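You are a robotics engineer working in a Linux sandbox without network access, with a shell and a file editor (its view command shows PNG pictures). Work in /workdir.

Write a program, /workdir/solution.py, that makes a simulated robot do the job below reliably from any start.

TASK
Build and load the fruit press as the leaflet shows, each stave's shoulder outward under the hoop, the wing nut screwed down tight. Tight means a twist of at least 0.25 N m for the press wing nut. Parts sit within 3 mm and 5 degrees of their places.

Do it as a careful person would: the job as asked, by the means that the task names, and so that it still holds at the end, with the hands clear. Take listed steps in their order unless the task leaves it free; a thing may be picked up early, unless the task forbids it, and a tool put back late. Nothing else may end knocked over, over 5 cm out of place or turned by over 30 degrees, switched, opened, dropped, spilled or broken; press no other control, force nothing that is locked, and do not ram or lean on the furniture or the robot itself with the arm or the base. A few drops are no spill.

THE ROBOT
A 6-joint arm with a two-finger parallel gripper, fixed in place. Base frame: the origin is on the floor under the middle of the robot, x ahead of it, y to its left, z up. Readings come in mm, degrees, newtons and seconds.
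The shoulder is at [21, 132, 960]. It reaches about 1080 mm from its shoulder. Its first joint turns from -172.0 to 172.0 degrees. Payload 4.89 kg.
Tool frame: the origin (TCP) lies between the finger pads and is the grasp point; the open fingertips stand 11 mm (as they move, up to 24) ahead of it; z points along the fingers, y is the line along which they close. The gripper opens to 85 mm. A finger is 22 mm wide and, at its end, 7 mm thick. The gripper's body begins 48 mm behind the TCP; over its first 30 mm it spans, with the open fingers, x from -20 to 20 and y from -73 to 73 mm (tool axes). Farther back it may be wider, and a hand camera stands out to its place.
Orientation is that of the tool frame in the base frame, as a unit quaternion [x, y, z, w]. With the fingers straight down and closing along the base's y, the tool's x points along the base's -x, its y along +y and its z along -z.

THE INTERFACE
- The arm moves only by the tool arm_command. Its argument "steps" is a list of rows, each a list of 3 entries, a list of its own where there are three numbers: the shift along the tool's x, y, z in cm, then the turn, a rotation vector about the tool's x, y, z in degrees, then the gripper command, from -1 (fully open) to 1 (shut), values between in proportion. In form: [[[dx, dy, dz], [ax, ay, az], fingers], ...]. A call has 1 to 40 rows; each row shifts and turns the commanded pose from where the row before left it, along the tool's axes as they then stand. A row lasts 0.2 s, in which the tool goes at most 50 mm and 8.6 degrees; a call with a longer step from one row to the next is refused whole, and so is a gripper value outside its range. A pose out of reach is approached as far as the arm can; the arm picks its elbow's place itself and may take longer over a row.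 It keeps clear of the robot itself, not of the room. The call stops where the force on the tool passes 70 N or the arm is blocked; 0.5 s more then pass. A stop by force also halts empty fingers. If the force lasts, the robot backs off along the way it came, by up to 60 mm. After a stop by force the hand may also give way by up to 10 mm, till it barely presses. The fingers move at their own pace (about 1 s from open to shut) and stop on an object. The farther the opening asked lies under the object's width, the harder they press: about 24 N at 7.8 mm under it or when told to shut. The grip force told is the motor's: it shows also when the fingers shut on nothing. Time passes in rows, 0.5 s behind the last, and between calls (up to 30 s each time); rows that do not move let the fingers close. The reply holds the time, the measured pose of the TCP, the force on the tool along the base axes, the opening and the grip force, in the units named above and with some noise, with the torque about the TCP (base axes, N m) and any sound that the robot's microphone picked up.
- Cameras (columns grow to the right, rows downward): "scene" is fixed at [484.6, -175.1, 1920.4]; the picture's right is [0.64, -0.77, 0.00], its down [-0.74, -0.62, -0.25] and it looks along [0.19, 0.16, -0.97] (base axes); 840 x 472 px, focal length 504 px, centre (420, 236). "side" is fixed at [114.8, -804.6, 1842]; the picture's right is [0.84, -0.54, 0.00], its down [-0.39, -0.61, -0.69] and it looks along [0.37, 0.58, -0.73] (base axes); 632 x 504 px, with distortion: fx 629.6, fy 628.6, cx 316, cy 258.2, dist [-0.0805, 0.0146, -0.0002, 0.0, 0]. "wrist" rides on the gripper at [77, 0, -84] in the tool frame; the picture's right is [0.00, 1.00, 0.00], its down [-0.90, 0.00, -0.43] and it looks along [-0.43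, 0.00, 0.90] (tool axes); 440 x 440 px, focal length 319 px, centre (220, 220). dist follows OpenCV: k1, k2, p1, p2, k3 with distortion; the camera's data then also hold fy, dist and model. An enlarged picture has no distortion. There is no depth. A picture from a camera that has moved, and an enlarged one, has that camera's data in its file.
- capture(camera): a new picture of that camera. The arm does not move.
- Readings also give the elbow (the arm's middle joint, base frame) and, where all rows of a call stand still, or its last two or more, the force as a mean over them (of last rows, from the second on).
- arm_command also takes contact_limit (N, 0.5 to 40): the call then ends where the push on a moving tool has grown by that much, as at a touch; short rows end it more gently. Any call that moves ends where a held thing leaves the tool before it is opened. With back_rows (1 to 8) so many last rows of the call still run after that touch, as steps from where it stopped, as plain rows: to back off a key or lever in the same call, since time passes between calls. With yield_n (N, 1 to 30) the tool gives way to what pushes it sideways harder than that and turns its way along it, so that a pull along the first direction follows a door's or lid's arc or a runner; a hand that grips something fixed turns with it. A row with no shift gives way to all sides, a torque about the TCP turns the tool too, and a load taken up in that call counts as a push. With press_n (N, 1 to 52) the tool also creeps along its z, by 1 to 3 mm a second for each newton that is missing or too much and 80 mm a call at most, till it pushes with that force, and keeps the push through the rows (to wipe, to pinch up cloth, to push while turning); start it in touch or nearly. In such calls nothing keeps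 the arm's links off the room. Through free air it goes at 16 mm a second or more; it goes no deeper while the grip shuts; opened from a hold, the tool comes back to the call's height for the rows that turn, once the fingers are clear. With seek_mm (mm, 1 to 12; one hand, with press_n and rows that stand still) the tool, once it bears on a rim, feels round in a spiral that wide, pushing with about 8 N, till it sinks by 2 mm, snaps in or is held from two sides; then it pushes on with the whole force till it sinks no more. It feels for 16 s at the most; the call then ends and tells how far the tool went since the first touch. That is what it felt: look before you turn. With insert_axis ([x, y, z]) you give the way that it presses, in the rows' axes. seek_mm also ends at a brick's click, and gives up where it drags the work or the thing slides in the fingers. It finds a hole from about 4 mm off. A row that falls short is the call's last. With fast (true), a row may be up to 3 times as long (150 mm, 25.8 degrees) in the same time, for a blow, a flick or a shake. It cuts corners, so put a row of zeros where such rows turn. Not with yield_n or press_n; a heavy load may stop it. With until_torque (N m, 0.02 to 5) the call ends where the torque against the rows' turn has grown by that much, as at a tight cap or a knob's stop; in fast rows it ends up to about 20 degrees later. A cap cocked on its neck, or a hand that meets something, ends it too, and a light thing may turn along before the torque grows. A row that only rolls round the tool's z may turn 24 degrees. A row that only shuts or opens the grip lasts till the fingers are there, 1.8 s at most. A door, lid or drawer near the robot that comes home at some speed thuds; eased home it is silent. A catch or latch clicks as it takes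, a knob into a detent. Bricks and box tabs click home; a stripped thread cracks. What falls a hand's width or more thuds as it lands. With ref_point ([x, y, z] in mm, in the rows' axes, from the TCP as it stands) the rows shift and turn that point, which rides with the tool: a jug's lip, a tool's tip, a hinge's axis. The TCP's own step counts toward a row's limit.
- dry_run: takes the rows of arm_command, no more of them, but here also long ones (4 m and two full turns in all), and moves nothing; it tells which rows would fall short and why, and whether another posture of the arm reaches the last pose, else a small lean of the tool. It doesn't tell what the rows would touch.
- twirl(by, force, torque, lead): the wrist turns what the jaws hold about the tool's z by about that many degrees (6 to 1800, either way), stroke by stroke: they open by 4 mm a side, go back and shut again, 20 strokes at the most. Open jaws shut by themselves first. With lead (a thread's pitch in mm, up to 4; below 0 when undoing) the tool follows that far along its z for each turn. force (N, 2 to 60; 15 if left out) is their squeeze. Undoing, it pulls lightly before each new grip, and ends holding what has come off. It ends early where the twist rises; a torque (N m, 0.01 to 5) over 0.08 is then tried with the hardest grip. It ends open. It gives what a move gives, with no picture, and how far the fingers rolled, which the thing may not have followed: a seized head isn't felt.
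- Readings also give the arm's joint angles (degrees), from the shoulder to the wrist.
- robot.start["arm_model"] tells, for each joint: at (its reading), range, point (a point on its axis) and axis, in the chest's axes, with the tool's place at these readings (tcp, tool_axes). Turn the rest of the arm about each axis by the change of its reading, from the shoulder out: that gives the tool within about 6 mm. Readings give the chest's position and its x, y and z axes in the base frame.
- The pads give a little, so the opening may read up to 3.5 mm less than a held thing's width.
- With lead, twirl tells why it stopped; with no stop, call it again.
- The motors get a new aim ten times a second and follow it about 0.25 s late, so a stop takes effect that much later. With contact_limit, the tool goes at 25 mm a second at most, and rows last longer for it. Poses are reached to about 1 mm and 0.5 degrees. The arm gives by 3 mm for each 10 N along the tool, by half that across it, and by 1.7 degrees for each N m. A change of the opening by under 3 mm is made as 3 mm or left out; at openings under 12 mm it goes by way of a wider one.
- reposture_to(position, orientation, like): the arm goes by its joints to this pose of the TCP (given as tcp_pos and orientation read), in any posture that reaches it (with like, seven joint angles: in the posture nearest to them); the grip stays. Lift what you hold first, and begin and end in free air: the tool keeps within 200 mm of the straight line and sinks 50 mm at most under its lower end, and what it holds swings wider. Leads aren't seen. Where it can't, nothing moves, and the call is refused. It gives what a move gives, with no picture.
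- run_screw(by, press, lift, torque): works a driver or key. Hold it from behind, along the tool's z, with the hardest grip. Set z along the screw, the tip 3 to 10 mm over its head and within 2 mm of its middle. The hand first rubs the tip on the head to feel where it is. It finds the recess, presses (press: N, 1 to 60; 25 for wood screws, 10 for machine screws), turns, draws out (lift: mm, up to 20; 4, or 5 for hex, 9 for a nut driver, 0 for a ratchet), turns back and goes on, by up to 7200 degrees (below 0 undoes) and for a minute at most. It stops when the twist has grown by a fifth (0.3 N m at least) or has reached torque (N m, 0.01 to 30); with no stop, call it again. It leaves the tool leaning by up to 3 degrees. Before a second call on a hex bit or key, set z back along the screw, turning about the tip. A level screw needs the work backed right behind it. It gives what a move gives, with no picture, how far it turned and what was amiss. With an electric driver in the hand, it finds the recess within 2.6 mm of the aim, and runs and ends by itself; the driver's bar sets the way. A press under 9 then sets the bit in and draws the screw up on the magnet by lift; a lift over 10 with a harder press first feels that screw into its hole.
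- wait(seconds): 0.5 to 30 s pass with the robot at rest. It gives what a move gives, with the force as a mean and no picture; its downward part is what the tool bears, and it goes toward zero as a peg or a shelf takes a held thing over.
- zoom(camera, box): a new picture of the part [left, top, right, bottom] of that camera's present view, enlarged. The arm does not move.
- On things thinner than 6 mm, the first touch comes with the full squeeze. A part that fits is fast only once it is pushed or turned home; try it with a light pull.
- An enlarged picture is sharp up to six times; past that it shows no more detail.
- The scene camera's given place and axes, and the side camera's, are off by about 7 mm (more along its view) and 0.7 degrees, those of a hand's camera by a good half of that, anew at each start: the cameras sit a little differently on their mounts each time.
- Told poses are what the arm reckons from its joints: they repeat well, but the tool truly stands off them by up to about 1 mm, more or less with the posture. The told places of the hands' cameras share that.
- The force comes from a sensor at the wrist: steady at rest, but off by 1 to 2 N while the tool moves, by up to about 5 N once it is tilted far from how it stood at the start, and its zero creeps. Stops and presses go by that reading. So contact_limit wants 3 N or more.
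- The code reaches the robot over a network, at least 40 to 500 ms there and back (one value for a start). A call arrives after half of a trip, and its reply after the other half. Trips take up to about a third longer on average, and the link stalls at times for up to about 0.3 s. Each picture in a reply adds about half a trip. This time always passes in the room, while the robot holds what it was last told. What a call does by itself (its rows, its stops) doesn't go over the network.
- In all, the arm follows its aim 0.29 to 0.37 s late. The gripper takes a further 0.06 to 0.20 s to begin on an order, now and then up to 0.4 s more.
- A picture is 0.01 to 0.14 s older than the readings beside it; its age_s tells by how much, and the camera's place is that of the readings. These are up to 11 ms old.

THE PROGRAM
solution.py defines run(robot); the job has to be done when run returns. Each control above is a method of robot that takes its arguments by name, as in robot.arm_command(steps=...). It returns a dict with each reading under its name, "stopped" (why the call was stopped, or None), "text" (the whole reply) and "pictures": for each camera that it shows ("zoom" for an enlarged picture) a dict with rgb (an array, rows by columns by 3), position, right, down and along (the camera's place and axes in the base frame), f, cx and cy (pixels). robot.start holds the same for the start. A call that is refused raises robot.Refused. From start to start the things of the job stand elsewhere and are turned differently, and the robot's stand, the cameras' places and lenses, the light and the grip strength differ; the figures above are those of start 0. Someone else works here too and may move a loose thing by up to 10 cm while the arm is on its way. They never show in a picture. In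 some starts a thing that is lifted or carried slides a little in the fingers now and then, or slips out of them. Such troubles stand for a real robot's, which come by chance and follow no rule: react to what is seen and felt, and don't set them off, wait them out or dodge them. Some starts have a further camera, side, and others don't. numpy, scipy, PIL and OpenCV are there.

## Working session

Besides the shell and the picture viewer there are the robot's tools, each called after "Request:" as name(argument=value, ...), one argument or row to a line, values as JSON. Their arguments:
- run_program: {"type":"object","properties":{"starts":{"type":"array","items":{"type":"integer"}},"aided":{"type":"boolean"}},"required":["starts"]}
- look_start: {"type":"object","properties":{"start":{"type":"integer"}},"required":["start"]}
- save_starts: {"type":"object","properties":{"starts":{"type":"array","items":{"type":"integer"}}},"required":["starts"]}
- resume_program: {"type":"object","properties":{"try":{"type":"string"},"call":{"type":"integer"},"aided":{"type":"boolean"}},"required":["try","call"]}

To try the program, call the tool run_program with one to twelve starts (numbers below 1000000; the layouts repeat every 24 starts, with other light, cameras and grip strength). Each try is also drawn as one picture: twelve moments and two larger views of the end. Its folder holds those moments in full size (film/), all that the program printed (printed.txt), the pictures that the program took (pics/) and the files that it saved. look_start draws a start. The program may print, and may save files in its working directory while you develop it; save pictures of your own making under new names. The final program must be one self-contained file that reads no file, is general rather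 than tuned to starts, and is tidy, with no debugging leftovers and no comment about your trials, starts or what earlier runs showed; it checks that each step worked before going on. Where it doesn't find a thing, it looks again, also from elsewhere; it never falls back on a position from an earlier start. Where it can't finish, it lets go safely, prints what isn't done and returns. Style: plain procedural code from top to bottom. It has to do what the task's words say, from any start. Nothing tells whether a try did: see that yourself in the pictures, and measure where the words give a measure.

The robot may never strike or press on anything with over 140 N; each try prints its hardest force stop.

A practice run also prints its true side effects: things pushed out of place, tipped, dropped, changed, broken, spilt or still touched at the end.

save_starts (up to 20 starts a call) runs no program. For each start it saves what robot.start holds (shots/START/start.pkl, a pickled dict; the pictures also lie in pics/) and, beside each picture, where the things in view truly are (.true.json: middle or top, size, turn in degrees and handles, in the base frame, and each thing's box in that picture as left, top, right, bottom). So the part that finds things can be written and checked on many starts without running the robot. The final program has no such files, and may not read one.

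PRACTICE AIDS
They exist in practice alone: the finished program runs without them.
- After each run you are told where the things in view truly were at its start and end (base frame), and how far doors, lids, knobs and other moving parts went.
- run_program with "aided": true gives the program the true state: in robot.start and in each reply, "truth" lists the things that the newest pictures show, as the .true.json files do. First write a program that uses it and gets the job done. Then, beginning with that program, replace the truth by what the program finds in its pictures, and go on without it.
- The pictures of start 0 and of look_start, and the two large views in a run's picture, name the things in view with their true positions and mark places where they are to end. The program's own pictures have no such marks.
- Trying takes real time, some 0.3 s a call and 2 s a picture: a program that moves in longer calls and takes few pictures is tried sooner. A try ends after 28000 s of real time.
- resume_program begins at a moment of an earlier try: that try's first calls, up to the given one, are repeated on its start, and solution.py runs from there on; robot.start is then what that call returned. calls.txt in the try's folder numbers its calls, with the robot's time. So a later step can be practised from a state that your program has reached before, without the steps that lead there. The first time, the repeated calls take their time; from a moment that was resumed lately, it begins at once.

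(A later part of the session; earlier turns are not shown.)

```bash
cd /workdir && ls && wc -l src/*.py && cat build.sh && cat src/a_head.py src/b_shapes.py src/c_arm.py
```

```text
build.sh
data
dev
lg
lib0.py
m0.png
m1.png
mont.py
pics
runs
shots
solution.py
src
start0
  121 src/a_head.py
  117 src/b_shapes.py
  118 src/c_arm.py
   78 src/d_cam.py
  111 src/e_fit.py
  265 src/f_find.py
  277 src/g_plan.py
   80 src/h_look.py
  383 src/i_steps.py
 1550 total
#!/bin/bash
cd /workdir; if [ "$1" = final ]; then cat src/*.py > solution.py; else cat src/*.py dev/tail.py $@ > solution.py; fi
python -c "import ast;ast.parse(open('solution.py').read())" && python -m pyflakes solution.py 2>/dev/null; wc -l solution.py
"""Builds and loads the fruit press in the order of its leaflet.

The wrist camera surveys the table and is calibrated on the press base. Every part is
then looked at again, gripped, measured in the hand, set down by touch and checked.
Lengths are in mm and angles in degrees; a pose is a 4 x 4 matrix in the base frame.
"""
import itertools

import cv2
import numpy as np
from scipy import ndimage
from scipy.optimize import least_squares
from scipy.spatial import ConvexHull
from scipy.spatial.transform import Rotation

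UP = np.array([0.0, 0.0, 1.0])

# The press. Its frame lies on the basket floor, at the spindle, with x along the rib.
FLOOR_OVER_TABLE = 42.0
POCKET_DEPTH = 16.0
POCKET_RADIUS = 64.0
SPINDLE_TOP = 136.0
SHOULDER = 78.0
THREAD_LEAD_IN = 5.0
BUNDLE_HEIGHT = 62.0
BOARD_HEIGHT = 14.0
BLOCK_SIDE = 22.0
BLOCK_OFFSET = 21.0

# The wrist camera in the tool frame.
CAMERA_PLACE = np.array([77.0, 0.0, -83.0])
CAMERA_AXES = np.array([[0.0, 1.0, 0.0], [-0.9027, 0.0, -0.4303], [-0.4303, 0.0, 0.9027]])
CAMERA_FOCAL = 318.9
CAMERA_SIZE = 440

# How far a fit may move a pose, along and round its three axes.
MOUNT_SPREAD = (4.0, 4.0, 7.0, 0.5, 0.5, 0.5)
STANDING = (8.0, 8.0, 0.02, 0.01, 0.01, 30.0)
STACKED = (4.0, 4.0, 0.5, 0.5, 0.5, 6.0)
TUMBLED = (15.0, 15.0, 15.0, 20.0, 20.0, 20.0)
GRIPPED = (4.0, 0.7, 3.0, 0.4, 5.0, 2.0)

# Colours against the table's: log(R/G), log(B/G) and the range of the log of the brightness.
COLOURS = {"table": [(0.0, 0.0, -0.42, 0.2)], "dark": [(0.02, 0.01, -9.0, -0.62)],
           "white": [(0.05, -0.05, 0.1, 9.0)], "red": [(0.58, -0.02, -9.0, 9.0)],
           "pale": [(0.11, -0.18, -0.9, 9.0), (0.18, -0.27, 0.0, 9.0)],
           "oak": [(0.28, -0.37, -9.0, 0.1)], "brown": [(0.29, -0.2, -9.0, -0.15)]}
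WOODS = ("pale", "oak", "brown")
RELEASE = 7.0
LEAST_GAP = 0.4
TOUCH = 6.0
TIGHT = 0.4
STROKE_START = -130.0
STROKE_END = 130.0
FEELERS = ((0, 0), (0, 0), (2.5, 0), (-2.5, 0), (0, 1.8), (0, -1.8), (5, 0), (-5, 0))
CELL = 4.0
CROWD = ("pulp bundle", "stave", "block", "wing nut")
FIXTURES = ("base", "spindle", "leaflet", "rack")


# ---------------------------------------------------------------- poses

def pose(place=(0, 0, 0), yaw=0.0, pitch=0.0, roll=0.0):
    result = np.eye(4)
    result[:3, :3] = Rotation.from_euler("ZYX", [yaw, pitch, roll], degrees=True).as_matrix()
    result[:3, 3] = place
    return result


def tool_pose(place, yaw=0.0, lean=0.0):
    """Fingers down; yaw points away from the camera, and the fingers lean that way."""
    return pose(place, yaw, 180.0 - lean)


def inverse(frame):
    return np.linalg.inv(frame)


def apply(frame, points):
    return np.asarray(points, float) @ frame[:3, :3].T + frame[:3, 3]


def shifted(frame, shift):
    result = frame.copy()
    result[:3, 3] += shift
    return result


def nudged(frame, change):
    """The frame moved along and turned about its own axes by six numbers."""
    step = np.eye(4)
    step[:3, :3] = Rotation.from_rotvec(change[3:], degrees=True).as_matrix()
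    step[:3, 3] = change[:3]
    return frame @ step


def turn_between(first, second):
    return Rotation.from_matrix(first[:3, :3].T @ second[:3, :3]).as_rotvec(degrees=True)


def blend(first, second, share):
    result = nudged(first, np.r_[0, 0, 0, share * turn_between(first, second)])
    return shifted(result, share * (second[:3, 3] - first[:3, 3]))


def heading(vector):
    return float(np.degrees(np.arctan2(vector[1], vector[0])))


def direction(angle):
    return np.array([np.cos(np.radians(angle)), np.sin(np.radians(angle)), 0.0])


def wrapped(angle, period=360.0):
    return (angle + period / 2) % period - period / 2


def norm(vectors):
    return np.sqrt(np.einsum("...i,...i", vectors, vectors))




# ---------------------------------------------------------------- shapes

def prism(outline, *heights):
    return np.array([(x, y, z) for z in heights for x, y in outline], float)


def oblong(left, right, half):
    return [(x, y) for x in (left, right) for y in (-half, half)]


def arc(radius, first=0.0, last=360.0, count=25, middle=0.0):
    return [(middle + radius * direction(angle)[0], radius * direction(angle)[1])
            for angle in np.linspace(first, last, count)]


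def half_moon(radius, gap, middle, *heights):
    """A disc's part beyond a chord; the origin lies that middle's way from the disc's centre."""
    angle = np.degrees(np.arccos(gap / radius))
    return prism(arc(radius, -angle, angle, 13, -middle), *heights)


def ball(radius, middle):
    return np.vstack([prism(arc(radius * direction(angle)[0], count=13), radius * direction(angle)[1])
                      for angle in range(-75, 76, 30)]) + middle


def surface_points(pieces, spacing):
    points = []
    for piece in pieces:
        for a, b, c in piece[ConvexHull(piece).simplices]:
            count = int(np.ceil(max(norm([b - a, c - b, a - c])) / spacing))
            i, j = np.triu_indices(count + 1)
            points.append(a + np.outer(i, b - a) / count + np.outer(count - j, c - a) / count)
    points = np.vstack(pieces + points)
    return points[np.unique(np.round(points / (0.7 * spacing)), axis=0, return_index=True)[1]]


def outside(planes, points):
    """About how far points lie outside the convex pieces with these faces; below zero within them."""
    return np.min([(points @ plane[:, :3].T + plane[:, 3]).max(1) for plane in planes], axis=0)


def shape(colour, count, pieces, turns=(), spacing=4.0):
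    """A kind of thing: convex pieces that stand on z = 0, and the turns that leave it looking the same."""
    corners = np.vstack(pieces)
    middle = (corners.min(0) + corners.max(0)) / 2
    surface = surface_points(pieces, spacing)
    chance = np.random.default_rng(0)
    cloud = chance.uniform(corners.min(0) - 10, corners.max(0) + 10, (6000, 3))
    planes = [ConvexHull(piece).equations for piece in pieces]
    depth = outside(planes, cloud)
    return {"colour": colour, "count": count, "pieces": pieces, "corners": corners, "middle": middle,
            "radius": norm(corners - middle).max(), "surface": surface, "planes": planes,
            "inner": cloud[depth < 0][:50], "shell": cloud[(depth > 4) & (depth < 10) & (cloud[:, 2] > 0)][:70],
            "twins": [pose(middle, *turn) @ pose(-middle) for turn in ((0, 0, 0), *turns)]}


FLIP = [(0, 0, 180)]
TONGUE = oblong(-6.7, 1.4, 14.8) + [(2.7, -7.5), (3.1, 0), (2.7, 7.5)]
SHAPES = {
    "base": shape("red", 1, [prism(arc(95, count=49), 28, 52), prism(arc(80.5, count=11), 52, 58),
                             prism(oblong(-122, -121, 8.5) + oblong(-91, -90, 16.5), 33, 42)]
                  + [apply(pose(yaw=angle), piece) for angle in (0, 120, 240)
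                     for piece in (prism(oblong(70, 114, 12), 0, 7), prism(oblong(66, 86, 10), 7, 28))], (), 5),
    "spindle": shape("steel", 1, [prism(arc(7, count=13), 0, SPINDLE_TOP)], (), 3),
    "leaflet": shape("white", 1, [np.vstack([prism(oblong(0, 8, 210), 0), prism(oblong(160, 168, 210), 248)])], (), 8),
    "rack": shape("brown", 1, [prism(oblong(-53, 53, 116), 0, 24)], (), 5),
    "pulp bundle": shape("pale", 2, [np.vstack([half_moon(47.3, 10.3, 29.5, 0, 60),
                                                half_moon(50, 9, 29.5, 8, 52)])], FLIP),
    "board": shape("pale", 2, [half_moon(53, 8.6, 31, 1, 13)], FLIP),
    "stave": shape("oak", 10, [np.vstack([prism(oblong(-5.3, 5.3, 13.4), 0), prism(oblong(-6.7, 6.7, 14.8), 1, SHOULDER)]),
                               np.vstack([prism(TONGUE, SHOULDER, 95.6), prism(oblong(-6.7, -3, 14.8), 103.0)])]),
    "hoop": shape("dark", 1, [prism(arc(68.4, angle, angle + 15, 2) + arc(72.4, angle, angle + 15, 2), 0, 18)
                              for angle in range(0, 360, 15)]
                  + [prism(oblong(71 * side, 94 * side, 7), 0, 18) for side in (-1, 1)], FLIP),
    "block": shape("brown", 4, [prism(oblong(-38.6, 38.6, 10.7), 0.3, 21.7)], [(0, 0, 90), (0, 0, 180), (0, 0, 270)]),
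    "wing nut": shape("red", 1, [prism(arc(30), 0, 6), prism(arc(18.1), 6, 34),
                                 prism(arc(6, count=13), -54, 54)[:, ::-1] + 26 * UP,
                                 ball(9.3, (-54, 0, 26)), ball(9.3, (54, 0, 26))]),
}


def base_edges():
    """Points on the edges of the base's bright top faces, each with the way that leads off its face."""
    edges = [(89.5 * way + 52 * UP, -way) for way in map(direction, range(0, 360, 4))]
    for angle in range(18, 360, 36):
        out, along = direction(angle), direction(angle + 90)
        for apothem, side, spread in ((76.6, 1, 1.5), (71.3, -1, 1), (56.7, 1, 1), (52.4, -1, 1)):
            edges += [(apothem * out + spread * step * along + 58 * UP, side * out) for step in range(-12, 13, 4)]
        edges += [(step * out + 15.25 * side * along + 58 * UP, -side * along)
                  for step in range(60, 70, 3) for side in (-1, 1)]
    edges += [(np.array([step * end, 5.5 * side, 50]), np.array([0, side, 0]))
              for step in range(15, 46, 3) for end in (-1, 1) for side in (-1, 1)]
    edges += [(5 * way + (FLOOR_OVER_TABLE + SPINDLE_TOP) * UP, way) for way in map(direction, range(0, 360, 10))]
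    return np.array(edges).transpose(1, 0, 2)


BASE_EDGES = base_edges()


def hand_boxes(width):
    """The gripper and its camera at an opening, as the low and high corners of boxes in the tool frame."""
    tip, half = fingertip(width), width / 2
    finger = [((-11, half, tip - 38), (11, half + 7, tip)),
              ((-11, half + 7, tip - 38), (11, half + 14, tip - 12)),
              ((-14, half, -48), (14, min(half + 32, 74), tip - 35)),
              ((-19.5, half - 4, -48), (19.5, half + 16, tip - 39))]
    other = [((x, -far, z), (wide, -near, deep)) for (x, near, z), (wide, far, deep) in finger]
    body = [((-20, -62 - width / 7, -84), (20, 62 + width / 7, -48)), ((-39, -39, -200), (39, 39, -80)),
            ((-58, -18, -115), (-37, 18, -77)), ((37, -14, -115), (102, 14, -76))]
    return np.array(finger + other + body, float)


def box_corners(box):
    return np.array(list(itertools.product(*box.T)))
# ---------------------------------------------------------------- the arm

def measure_arm(start):
    """Link lengths from the arm model that the robot reports."""
    model = start["arm_model"]
    point, across = np.array(model["point"]), np.array(model["axis"][1])

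    def span(first, second):
        step = point[second] - point[first]
        return norm(step - across * (step @ across))

    return {"axis": point[0] + start["chest position"], "upper": span(1, 3), "fore": span(3, 4),
            "wrist": span(4, 6) ** 2 - ((point[6] - point[5]) @ model["axis"][6]) ** 2,
            "side": (point[6] - point[0]) @ across,
            "hand": (model["tcp"] - point[5]) @ model["axis"][6], "roll": model["range"][6][1]}


def posture(arm, tool):
    """Where the arm's joints lie for a tool pose, how much reach is left, and the last joint's angle."""
    along = tool[:3, 2]
    knuckle = tool[:3, 3] - arm["hand"] * along
    offset = knuckle - arm["axis"]
    swing = heading(offset) - np.degrees(np.arcsin(min(1.0, arm["side"] / norm(offset[:2]))))
    across = direction(swing + 90)
    out = np.cross(along, across)
    out /= norm(out)
    wrist = knuckle - np.sqrt(arm["wrist"]) * out
    reach = wrist - arm["side"] * across - arm["axis"]
    length = norm(reach)
    foot = (length ** 2 + arm["upper"] ** 2 - arm["fore"] ** 2) / (2 * length)
    rise = np.sqrt(max(0.0, arm["upper"] ** 2 - foot ** 2))
    elbow = arm["axis"] + (foot * reach + rise * np.cross(reach, across)) / length
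    roll = np.degrees(np.arctan2(along @ np.cross(tool[:3, 0], out), -tool[:3, 0] @ out))
    return {"joints": np.array([elbow, arm["axis"] + reach, wrist, knuckle]),
            "spare": arm["upper"] + arm["fore"] - length, "roll": roll}


def reachable(arm, tool, spare=4.0):
    stance = posture(arm, tool)
    return stance["spare"] > spare and abs(stance["roll"]) < arm["roll"] - 3


def grip_command(width):
    return float(np.clip(1 - width / 42.5, -1, 1))


def fingertip(width):
    """How far the fingertips stand ahead of the TCP at an opening."""
    return np.sqrt(57.5 ** 2 - (width / 2 - 5.5) ** 2) - 33


def take_reading(job, reply):
    job["tool"] = np.eye(4)
    job["tool"][:3, :3] = Rotation.from_quat(reply["orientation"]).as_matrix()
    job["tool"][:3, 3] = reply["tcp_pos"]
    job["width"] = reply["grip_width"]
    job["force"] = np.array(reply["ft_force"])
    job["torque"] = np.array(reply["wrist_torque"])
    return reply


def move(job, path, step=45.0, turn=8.0, **options):
    """Leads the tool through a list of poses. False where it touched something or fell short."""
    stops = [job["aim"]]
    for goal in path:
        start = stops[-1]
        count = int(np.ceil(max(norm(goal[:3, 3] - start[:3, 3]) / step,
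                                norm(turn_between(start, goal)) / turn, 1)))
        stops += [blend(start, goal, (k + 1) / count) for k in range(count)]
    stops.append(stops[-1])
    for first in range(0, len(stops) - 1, 40):
        part = stops[first:first + 41]
        rows = [[((inverse(a) @ b)[:3, 3] / 10).tolist(), turn_between(a, b).tolist(),
                 grip_command(job["opening"])] for a, b in zip(part, part[1:])]
        reply = take_reading(job, job["robot"].arm_command(steps=rows, **options))
        if reply["stopped"] or "out of reach" in reply["text"]:
            if "left the tool" in reply["text"]:
                set_grip(job, 0)
            job["aim"] = job["tool"]
            return False
        job["aim"] = part[-1]
    if not options:
        gap = norm(job["tool"][:3, 3] - job["aim"][:3, 3])
        job["aim"] = blend(job["aim"], job["tool"], 1.0 if gap > 3 else 0.3)
    return True


def set_grip(job, opening):
    job["opening"] = opening
    rows = [[[0, 0, 0], [0, 0, 0], grip_command(opening)]] * 2
    take_reading(job, job["robot"].arm_command(steps=rows))


def swing_path(arm, start, goal):
    """Poses from one place in free air to another, turning the way that the last joint allows."""
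    ends = [frame[:3, 3] - arm["axis"] for frame in (start, goal)]
    rolls = [posture(arm, frame)["roll"] for frame in (start, goal)]
    swings = [heading(end) for end in ends]
    plain = [pose(yaw=-swing) @ nudged(frame, [0, 0, 0, 0, 0, -roll])
             for frame, swing, roll in zip((start, goal), swings, rolls)]
    count = int(max(norm(ends[1] - ends[0]) / 42, abs(rolls[1] - rolls[0] - swings[1] + swings[0]) / 7)) + 1
    path = []
    for share in np.arange(1, count) / count:
        swing, roll, radius, height = np.array([1 - share, share]) @ [
            [swing, roll, norm(end[:2]), end[2]] for swing, roll, end in zip(swings, rolls, ends)]
        frame = nudged(pose(yaw=swing) @ blend(*plain, share), [0, 0, 0, 0, 0, roll])
        frame[:3, 3] = arm["axis"] + radius * direction(swing) + height * UP
        path.append(drawn_in(arm, frame))
    return path + [goal]


def drawn_in(arm, tool, spare=4.0):
    """The pose, pulled toward the robot as far as it takes to be within reach."""
    while (short := spare - posture(arm, tool)["spare"]) > 0:
        tool = shifted(tool, -(short + 0.5) * direction(heading(tool[:3, 3] - arm["axis"])))
    return tool
```

```bash
cd /workdir && cat src/d_cam.py src/e_fit.py src/f_find.py
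```

```text
# ---------------------------------------------------------------- pictures

def camera_pose(tool):
    frame = np.eye(4)
    frame[:3, :3], frame[:3, 3] = CAMERA_AXES.T, CAMERA_PLACE
    return tool @ frame


def make_view(picture, tool, width):
    told = np.eye(4)
    told[:3, :3] = Rotation.from_matrix(
        np.array([picture["right"], picture["down"], picture["along"]]).T).as_matrix()
    told[:3, 3] = picture["position"]
    return {"told": told, "camera": told, "f": picture["f"], "rgb": picture["rgb"], "tool": tool,
            "width": width, "centre": np.array([picture["cx"], picture["cy"]]) - 0.5}


def take_view(job, target=None, radius=None):
    """A wrist picture; with a target, one that is enlarged to show that radius round it."""
    if target is None:
        picture = job["robot"].capture(camera="wrist")["pictures"]["wrist"]
    else:
        seen = apply(inverse(camera_pose(job["tool"])), target)
        half = int(np.clip(radius * CAMERA_FOCAL / seen[2], 40, CAMERA_SIZE / 2 - 10))
        middle = np.clip(CAMERA_SIZE / 2 + CAMERA_FOCAL * seen[:2] / seen[2], half, CAMERA_SIZE - half)
        box = [int(value) + side * half for side in (-1, 1) for value in middle]
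        picture = job["robot"].zoom(camera="wrist", box=box)["pictures"]["zoom"]
    return prepare_view(job, make_view(picture, job["tool"], job["width"]))


def log_colours(rgb):
    red, green, blue = np.log(cv2.GaussianBlur(rgb.astype(np.float32), (0, 0), 0.8) + 3).transpose(2, 0, 1)
    return np.dstack([red - green, blue - green, green])


def prepare_view(job, view):
    """Adds the true camera, the part of the picture that the hand leaves clear, and the colours."""
    view["camera"] = nudged(view["told"], job["mount"])
    boxes = [apply(view["tool"], box_corners(box)) for box in hand_boxes(view["width"])[:8]]
    view["clear"] = 1 - cv2.dilate(hull_mask(view, boxes), np.ones((9, 9))).astype(np.float32)
    tints = log_colours(view["rgb"])
    view["brightness"] = tints[..., 2] + 0.6 * tints[..., 0]
    tints[..., :2] -= job["cast"]
    table = tints[..., 2][(norm(tints[..., :2]) < 0.03) & (view["clear"] > 0) & (tints[..., 2] > 4)]
    tints[..., 2] -= np.percentile(table, 55) if len(table) > 4000 else 5.0
    tints[..., :2] += np.maximum(tints[..., :1] - 0.6, 0) * np.float32([-1, 0.2])
    a, b, level = tints.transpose(2, 0, 1)
    costs = {}
    for name, samples in COLOURS.items():
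        cost = np.min([(a - red) ** 2 + (b - blue) ** 2 + 0.16 * (level - level.clip(low, high)) ** 2
                       for red, blue, low, high in samples], axis=0)
        costs[name] = cv2.morphologyEx(cost, cv2.MORPH_CLOSE, np.ones((5, 5))) if name in ("pale", "brown") else cost
    least = np.min(list(costs.values()), axis=0)
    odds = {name: np.exp((least - cost) / 0.005) for name, cost in costs.items()}
    view["colours"] = {name: value / sum(odds.values()) for name, value in odds.items()}
    view["tints"] = tints * np.float32([1, 1, 0.25])
    return view


def hull_mask(view, pieces):
    mask = np.zeros(view["rgb"].shape[:2], np.uint8)
    for piece in pieces:
        hull = cv2.convexHull(project(view, piece).clip(-9000, 9000).astype(np.float32))
        cv2.fillConvexPoly(mask, np.round(hull * 16).astype(np.int32), 1, shift=4)
    return mask


def project(view, points):
    seen = (points - view["camera"][:3, 3]) @ view["camera"][:3, :3]
    return view["centre"] + view["f"] * seen[..., :2] / np.maximum(seen[..., 2:], 1.0)


def sample(image, pixels):
    """The image's values at a list or a table of pixel places."""
    if not len(pixels):
        return np.zeros(pixels.shape[:-1] + image.shape[2:])
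    values = cv2.remap(image, pixels.reshape(len(pixels), -1, 2).astype(np.float32), None, cv2.INTER_LINEAR)
    return values.reshape(pixels.shape[:-1] + image.shape[2:])


# ---------------------------------------------------------------- fitting shapes to pictures

def middle_of(thing):
    return apply(thing["pose"], SHAPES[thing["kind"]]["middle"])


def points_of(thing):
    return apply(thing["pose"], SHAPES[thing["kind"]]["surface"])


def scale_at(view, place):
    """Pixels for each mm at a place."""
    return view["f"] / max(30.0, (place - view["camera"][:3, 3]) @ view["camera"][:3, 2])


def outline(thing, view):
    """Points along a thing's silhouette, and the outward direction in the picture at each."""
    pieces = [apply(thing["pose"], piece) for piece in SHAPES[thing["kind"]]["pieces"]]
    points, normals = [], []
    for piece in pieces:
        pixels = project(view, piece)
        order = cv2.convexHull(pixels.astype(np.float32), returnPoints=False)[:, 0]
        onward = np.append(order[1:], order[0])
        sides = pixels[onward] - pixels[order]
        lengths = norm(sides)
        ends = np.cumsum(lengths)
        marks = np.arange(2.0, ends[-1], max(3.0, ends[-1] / 120))
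        index = np.searchsorted(ends, marks)
        share = ((ends[index] - marks) / lengths[index])[:, None]
        points.append(share * piece[order[index]] + (1 - share) * piece[onward[index]])
        normals.append(sides[index, ::-1] * (1, -1) / lengths[index, None])
    points, normals = np.vstack(points), np.vstack(normals)
    outer = sample(hull_mask(view, pieces), project(view, points) + 2.5 * normals) == 0
    return points[outer], normals[outer]


def silhouette_edges(thing, view):
    """A thing's outline, and an image of the tints and of how well each pixel suits the thing."""
    colour = SHAPES[thing["kind"]]["colour"]
    if colour not in view:
        like = sum(view["colours"][name] for name in WOODS) if colour in WOODS else view["colours"][colour]
        view[colour] = np.dstack([view["tints"], cv2.dilate(2 * like + view["colours"][colour], np.ones((3, 3)))])
    return *outline(thing, view), view[colour]


def top_edges(thing, view):
    """The base's top faces, which are told from what lies round them by their brightness."""
    points, ways = apply(thing["pose"], BASE_EDGES[0]), BASE_EDGES[1] @ thing["pose"][:3, :3].T
    pixels = project(view, points)
    normals = (project(view, points + np.cross(UP, ways)) - pixels)[:, ::-1] * (-1, 1)
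    normals *= np.sign(np.sum((project(view, points + ways) - pixels) * normals, axis=1))[:, None]
    return points, normals / norm(normals)[:, None], view["brightness"]


def find_edges(view, points, normals, image, reach, step):
    """Where the image falls most along each normal, and by how much."""
    offsets = np.arange(-reach - step, reach + step + 0.1, 0.5)
    lines = project(view, points)[:, None] + normals[:, None] * offsets[:, None]
    profile = np.cumsum(sample(image, lines), axis=1)
    span = int(2 * step)
    inner = (profile[:, span:-span] - profile[:, :-2 * span]) / span
    outer = (profile[:, 2 * span:] - profile[:, span:-span]) / span
    falls = inner - outer if image.ndim == 2 else inner[..., 3] * norm((inner - outer)[..., :3])
    offsets = offsets[span:-span] + 0.25
    best = np.argmax(falls * (1 - 0.3 * (offsets / reach) ** 2), axis=1)
    found = project(view, points) + normals * offsets[best][:, None]
    clear = np.minimum(*(sample(view["clear"], found + side * step * normals) for side in (-1, 1))) > 0.9
    return found, np.where(clear & (best > 0) & (best < len(offsets) - 1), falls[np.arange(len(best)), best], 0)


def fit(thing, views, spread, reaches, edges=silhouette_edges, mount=None, about=None):
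    """Moves a thing's pose till its edges lie on those in the pictures.

    spread tells how far it may move along and round the axes of about; reaches, how far off edges are
    sought in each round. With mount, the camera's error is fitted too, and returned.
    """
    about = pose(middle_of(thing)) if about is None else about
    start = inverse(about) @ thing["pose"]
    spread = np.r_[spread, MOUNT_SPREAD if mount is not None else []]
    change = np.r_[np.zeros(6), mount if mount is not None else []]
    for reach in reaches:
        found = []
        for view in views:
            points, normals, image = edges(thing, view)
            scale = scale_at(view, middle_of(thing))
            pixels, falls = find_edges(view, points, normals, image, max(1.5, reach * scale), max(2.0, scale))
            keep = falls > 0.15
            found.append((view, points[keep], normals[keep] / scale, pixels[keep], np.minimum(falls[keep], 0.5)))
        weight = np.concatenate([entry[-1] for entry in found])
        back = inverse(thing["pose"])

        def gaps(values):
            shift = nudged(about, values[:6]) @ start @ back
            for view in views if mount is not None else []:
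                view["camera"] = nudged(view["told"], values[6:])
            return np.concatenate([np.sum((project(view, apply(shift, points)) - pixels) * normals, axis=1)
                                   for view, points, normals, pixels, _ in found])

        slopes = np.array([gaps(change + 0.01 * unit) for unit in np.eye(len(change))])
        now = gaps(change)
        slopes, step = (slopes - now) / 0.01, np.zeros(len(change))
        for _ in range(5):
            trust = weight / (1 + ((now + step @ slopes) / (0.25 * reach + 0.15)) ** 2) / (0.2 * reach) ** 2
            step = -np.linalg.solve((slopes * trust) @ slopes.T + np.diag(spread ** -2.0),
                                    (slopes * trust) @ now + change / spread ** 2)
        change += step
        gaps(change)
        thing["pose"] = nudged(about, change[:6]) @ start
    return change[6:]


# ---------------------------------------------------------------- finding things

def evidence(views, images, low, high, cell):
    """For each cell of a box, the mean of the images over the views that show it."""
    count = np.ceil((np.array(high) - low) / cell).astype(int) + 1
    total = np.zeros((count[2], count[0], count[1], 2), np.float32)
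    for view, image in zip(views, images):
        lens = np.array([[view["f"], 0, view["centre"][0]], [0, view["f"], view["centre"][1]], [0, 0, 1]])
        lens = lens @ inverse(view["camera"])[:3]
        both = np.dstack([image * view["clear"], view["clear"]])
        for k, layer in enumerate(total):
            warp = lens @ [[0, cell, low[0]], [cell, 0, low[1]], [0, 0, low[2] + k * cell], [0, 0, 1]]
            layer += cv2.warpPerspective(both, warp, layer.shape[1::-1], flags=cv2.WARP_INVERSE_MAP + cv2.INTER_LINEAR)
    return (total[..., 0] / np.maximum(total[..., 1], 1.7)).transpose(1, 2, 0)


def cover(things, views, anew=True):
    """Marks in each view how far off the known things are, and which colours they account for."""
    for view in views:
        if anew:
            view["depth"] = np.full(view["clear"].shape, 9000, np.float32)
            view["known"] = {name: np.zeros(view["clear"].shape, np.uint8) for name in COLOURS}
        for thing in things:
            kind = SHAPES[thing["kind"]]
            mask = cv2.dilate(hull_mask(view, [apply(thing["pose"], piece) for piece in kind["pieces"]]), np.ones((5, 5)))
            for name in {"oak": ("oak", "brown"), "white": ("white", "pale", "red", "brown"), "steel": ("dark",)
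                         }.get(kind["colour"], (kind["colour"],)):
                view["known"][name] |= mask
            if thing["kind"] not in ("leaflet", "rack"):
                distance = norm(middle_of(thing) - view["camera"][:3, 3])
                view["depth"][(mask > 0) & (view["depth"] > distance)] = distance


def judge(thing, views):
    """How much of a thing's outline and surface the pictures bear out, and how much of it they show."""
    kind = SHAPES[thing["kind"]]
    hits, fills, sights = [], [], 0.0
    for view in views:
        nearer = view["depth"] < norm(middle_of(thing) - view["camera"][:3, 3]) - 10
        free = view["clear"] * ~nearer
        points, normals, image = silhouette_edges(thing, view)
        scale = scale_at(view, middle_of(thing))
        pixels = project(view, points)
        shown = sample(free, pixels) > 0.9
        found, falls = find_edges(view, points, normals, image, 2.5 * max(1.0, scale), max(2.0, scale))
        hits.append((np.minimum(falls / 0.2, 1) / (1 + (norm(found - pixels) / max(1.1, 0.9 * scale)) ** 4))[shown])
        pixels = project(view, apply(thing["pose"], kind["inner"]))
        fills.append(sample(view["colours"][kind["colour"]], pixels)[sample(free, pixels) > 0.9])
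        sights += shown.mean() if len(shown) else 0.0
    match, fill = (sum(map(np.sum, part)) / (sum(map(len, part)) + 1) for part in (hits, fills))
    thing.update(score=match * min(1.0, fill / 0.7), fill=fill, sights=sights)
    return thing["score"]


def guess_pose(job, name, volume, low, seed, upright):
    """A random search for the pose round a seed that best fills the volume."""
    kind, chance = SHAPES[name], job["chance"]
    probes = np.vstack([kind["inner"], kind["shell"]]) - kind["middle"]
    weights = np.r_[np.full(len(kind["inner"]), 1 / len(kind["inner"])), np.full(len(kind["shell"]), -0.7 / len(kind["shell"]))]
    count, axes = (1500, UP) if upright else (8000, np.ones(3))
    turns = Rotation.from_rotvec(np.outer(chance.uniform(0, 2 * np.pi, count), UP)) if upright else Rotation.random(count, chance)
    places = seed - turns.apply(chance.choice(kind["inner"], count) - kind["middle"])
    for jitter in (6.0, 4.0, 3.0, 2.0, 1.0, 0.0):
        turned = (turns.as_matrix().astype(np.float32) @ probes.T.astype(np.float32)).transpose(0, 2, 1)
        floor = job["table"] - turned[:, :len(kind["inner"]), 2].min(1)
        places[:, 2] = job["table"] + kind["middle"][2] if upright else np.maximum(places[:, 2], floor)
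        cells = np.clip(np.round((turned + (places - low)[:, None]) / CELL).astype(int), 0, np.array(volume.shape) - 1)
        order = np.argsort(-(volume[cells[..., 0], cells[..., 1], cells[..., 2]] @ weights))
        keep = np.repeat(order[:count // 60], 20)
        places = places[keep] + chance.normal(0, jitter, (len(keep), 3))
        wobble = chance.normal(0, jitter / (12 if name == "stave" and upright else kind["radius"]), (len(keep), 3))
        turns = Rotation.from_rotvec(wobble * axes) * turns[keep]
    result = np.eye(4)
    result[:3, :3], result[:3, 3] = turns[0].as_matrix(), places[0]
    if upright:
        result[2, 3] = job["table"] + kind["middle"][2]
    return result @ pose(-kind["middle"])


def best_fit(name, guesses, views, spread, reaches):
    """Fits each guess of a thing's pose to the pictures and gives the best outcome."""
    tries = [{"kind": name, "pose": guess} for guess in guesses]
    for thing in tries:
        fit(thing, views, spread, reaches)
        judge(thing, views)
    return max(tries, key=lambda thing: thing["score"])


def laid_flat(job, name, frame):
    """The nearest pose in which a thing rests on the table with one of its axes upright."""
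    kind, axis = SHAPES[name], np.abs(frame[2, :3]).argmax()
    level = np.eye(4)
    level[:3, :3] = Rotation.align_vectors([UP], [frame[:3, axis] * np.sign(frame[2, axis])])[0].as_matrix()
    result = shifted(level @ frame, apply(frame, kind["middle"]) - apply(level @ frame, kind["middle"]))
    return shifted(result, (job["table"] - (apply(result, kind["corners"])[:, 2].min() if axis < 2 or frame[2, 2] < 0
                                            else result[2, 3])) * UP)


def lies_flat(job, thing, slack):
    """Whether a thing rests on the table, to within some mm and degrees."""
    flat = laid_flat(job, thing["kind"], thing["pose"])
    height = middle_of(thing)[2] - apply(flat, SHAPES[thing["kind"]]["middle"])[2]
    return abs(height) < slack and norm(turn_between(flat, thing["pose"])) < 2 * slack


def settle(job, name, guess, views):
    """The best fit of a rough pose, or of one that a stave could be mistaken for."""
    kind, thing = SHAPES[name], {"kind": name, "pose": guess, "score": 0.0}
    reaches = (12, 8, 5, 3, 2) if name == "rack" else (7, 5, 3, 2, 1.5)

    def variants(frame, step):
        turns = itertools.product(range(0, 360, step), (0, 180) if frame[2, 2] < 0.9 else (0,))
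        return [frame @ pose(kind["middle"], yaw, 0, roll) @ pose(-kind["middle"])
                for yaw, roll in (turns if name == "stave" else [(0, 0)])]

    if not lies_flat(job, thing, 1):
        thing = best_fit(name, variants(guess, 90), views, TUMBLED, reaches)
    if lies_flat(job, thing, 12):
        flat = laid_flat(job, name, thing["pose"])
        guesses = variants(flat, 45) if flat[2, 2] > 0.9 else [laid_flat(job, name, one) for one in variants(flat, 90)]
        flat = best_fit(name, guesses, views, STANDING, reaches)
        thing = flat if flat["score"] > thing["score"] - 0.07 else thing
    thing["pose"] = max((thing["pose"] @ twin for twin in kind["twins"]), key=lambda frame: frame[2, 2])
    return thing


def showing(views, place, most=4):
    """The views that show a place best."""
    def merit(view):
        pixel = project(view, place)
        return sample(view["clear"], pixel[None])[0] * scale_at(view, place) * (1 - norm(pixel - 220) / 500)
    return sorted((view for view in views if merit(view) > 0), key=merit, reverse=True)[:most]


def short_of(job, names):
    """Those of the kinds of which not all are known."""
    return [name for name in names if sum(thing["kind"] == name for thing in job["things"]) < SHAPES[name]["count"]]


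def unknown_volume(views, colour, low, high):
    """Where the views show a colour; what known things account for counts less."""
    return evidence(views, [view["colours"][colour] * (1 - np.float32(0.6) * view["known"][colour])
                            for view in views], low, high, CELL)


def seeds_of(job, views, name, low, high):
    """The places in a box that most look like a piece of an unknown thing of a kind, best first."""
    volume = unknown_volume(views, SHAPES[name]["colour"], low, high)
    merit = ndimage.uniform_filter(volume, 3)
    if name != "rack":
        merit -= 0.7 * np.maximum(ndimage.uniform_filter(volume, (25, 25, 1)) - 0.4, 0)
    best = merit.max(2)
    cells = np.argwhere((best == ndimage.maximum_filter(best, 7)) & (best > 0.55))
    cells = cells[np.argsort(-best[tuple(cells.T)])]
    seeds = low + CELL * np.c_[cells, merit.argmax(2)[tuple(cells.T)]]
    return seeds[on_table(job, seeds)]


def search(job, views, names, seeds, upright, patience):
    """Adds things of these kinds, all of one colour, that the views show at the seeds."""
    colour, tried = SHAPES[names[0]]["colour"], []
    for seed in seeds:
        if len(tried) == patience or not (short_of(job, names) or upright and not tried and names[0] in CROWD):
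            return
        near = showing(views, seed, 5)
        fresh = [sample(view["colours"][colour] * (1 - view["known"][colour]), project(view, seed[None]))[0] for view in near]
        if sum(fresh) < max(0.8, 0.4 * len(near)) or any(norm(seed - place) < 30 for place in tried):
            continue
        span = 2 * SHAPES[names[0]]["radius"] + 10
        low = np.r_[seed[:2] - span, job["table"] + 2]
        volume = unknown_volume(near, colour, low, np.r_[seed[:2] + span, seed[2] + 100])
        thing = max((settle(job, name, guess_pose(job, name, volume, low, seed, upright), near)
                     for name in names), key=lambda found: found["score"])
        if thing["score"] > (0.5 if upright else 0.6) and thing["sights"] > 1.1 and not any(overlap(thing, other) for other in job["things"]):
            job["things"].append(thing)
            cover([thing], views, anew=False)
        else:
            tried.append(seed)


def overlap(thing, other):
    """Whether two things would take up the same room."""
    points = apply(inverse(other["pose"]) @ thing["pose"], SHAPES[thing["kind"]]["inner"])
    return np.mean(outside(SHAPES[other["kind"]]["planes"], points) < 0) > 0.3


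def on_table(job, points, margin=15.0):
    return (points[..., :2] @ job["edges"][:, :2].T + job["edges"][:, 2]).max(-1) < -margin


def patches(views, images, low, high, cell=5.0):
    """The patches at the height of low in which the images are bright, as lists of places, largest first."""
    bright = evidence(views, images, low, (*high[:2], low[2]), cell)[..., 0] > 0.5
    labels, count = ndimage.label(ndimage.binary_opening(bright, iterations=2))
    return sorted((np.argwhere(labels == k + 1) * cell + low[:2] for k in range(count)), key=len, reverse=True)


def map_table(job, views, low, high):
    """Finds the table's edges, and the leaflet by the long edge that it stands on."""
    bare = [((norm(view["tints"][..., :2]) < 0.035) & (view["tints"][..., 2] > -0.2)).astype(np.float32) for view in views]
    job["bare"] = np.vstack([patch for patch in patches(views, bare, low, high) if len(patch) > 100])
    job["edges"] = ConvexHull(job["bare"]).equations
    cover(job["things"], views)
    paper = patches(views, [view["colours"]["white"] for view in views], low, high)
    paper = [patch[on_table(job, patch, 0)] for patch in paper]
    paper = np.vstack([np.zeros((0, 2))] + [patch for patch in paper if len(patch) > 200])
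    if len(paper):
        corners = cv2.approxPolyDP(cv2.convexHull(paper.astype(np.float32)), 12, True)[:, 0]
        sides = corners - np.roll(corners, -1, axis=0)
        front = np.argmax(sides[:, 1])
        place = (*(corners[front] - sides[front] / 2), job["table"])
        guess = pose(place, heading(sides[front]) - 90)
        guesses = [guess @ pose((0, offset, 0)) for offset in range(-160, 161, 40)]
        job["things"].append(best_fit("leaflet", guesses, views, (20, 30, 1, 0.5, 0.5, 10), (25, 15, 10, 6, 4)))


def find_things(job, views, low, high, patience):
    """Looks in a box for what is not known yet: first for things that stand, then for any that have tumbled."""
    cover(job["things"], views)
    for upright in (True, False):
        for names in (["rack"], ["pulp bundle", "board"], ["stave"], ["block"], ["wing nut"], ["hoop"]):
            if short_of(job, names) and (upright or names[0] != "rack") or upright and names[0] in CROWD:
                search(job, views, names, seeds_of(job, views, names[0], low, high), upright, patience)


def refresh(job, thing, views):
    """Fits a known thing anew, and forgets it where the views don't bear it out."""
    name, flat = thing["kind"], lies_flat(job, thing, 1.5)
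    guess = laid_flat(job, name, thing["pose"]) if flat else thing["pose"]
    spread = STANDING if flat else STACKED if guess[2, 2] > 0.998 else TUMBLED
    found = best_fit(name, [guess], views, spread, (4, 2, 1.5, 1))
    if found["sights"] < 1.2:
        return
    if found["score"] < 0.85 or spread == TUMBLED or flat and not (thing.get("sure") and guess[2, 2] > 0.9):
        found = max(found, settle(job, name, guess, views), key=lambda one: one["score"])
    if found["score"] < 0.8:
        free = best_fit(name, [found["pose"]], views, TUMBLED, (7, 5, 3, 2, 1.5))
        found = free if free["score"] > found["score"] + 0.1 else found
    thing.update(found, sure=found["score"] > 0.75)
    if found["score"] < (0.4 if name == "hoop" else 0.5):
        forget(job, thing)


def look_again(job, views, low, high, patience):
    """Brings what is known of the loose things in a box up to date."""
    cover(job["things"], views)
    for thing in [thing for thing in job["things"] if is_loose(thing)]:
        place = middle_of(thing)
        if np.all((place > low) & (place < high)) and (near := showing(views, place)):
            refresh(job, thing, near)
    find_things(job, views, low, high, patience)


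def is_loose(thing):
    return thing["kind"] not in FIXTURES and "place" not in thing


def is_known(job, thing):
    return any(thing is other for other in job["things"])


def forget(job, thing):
    job["things"] = [other for other in job["things"] if other is not thing]
```

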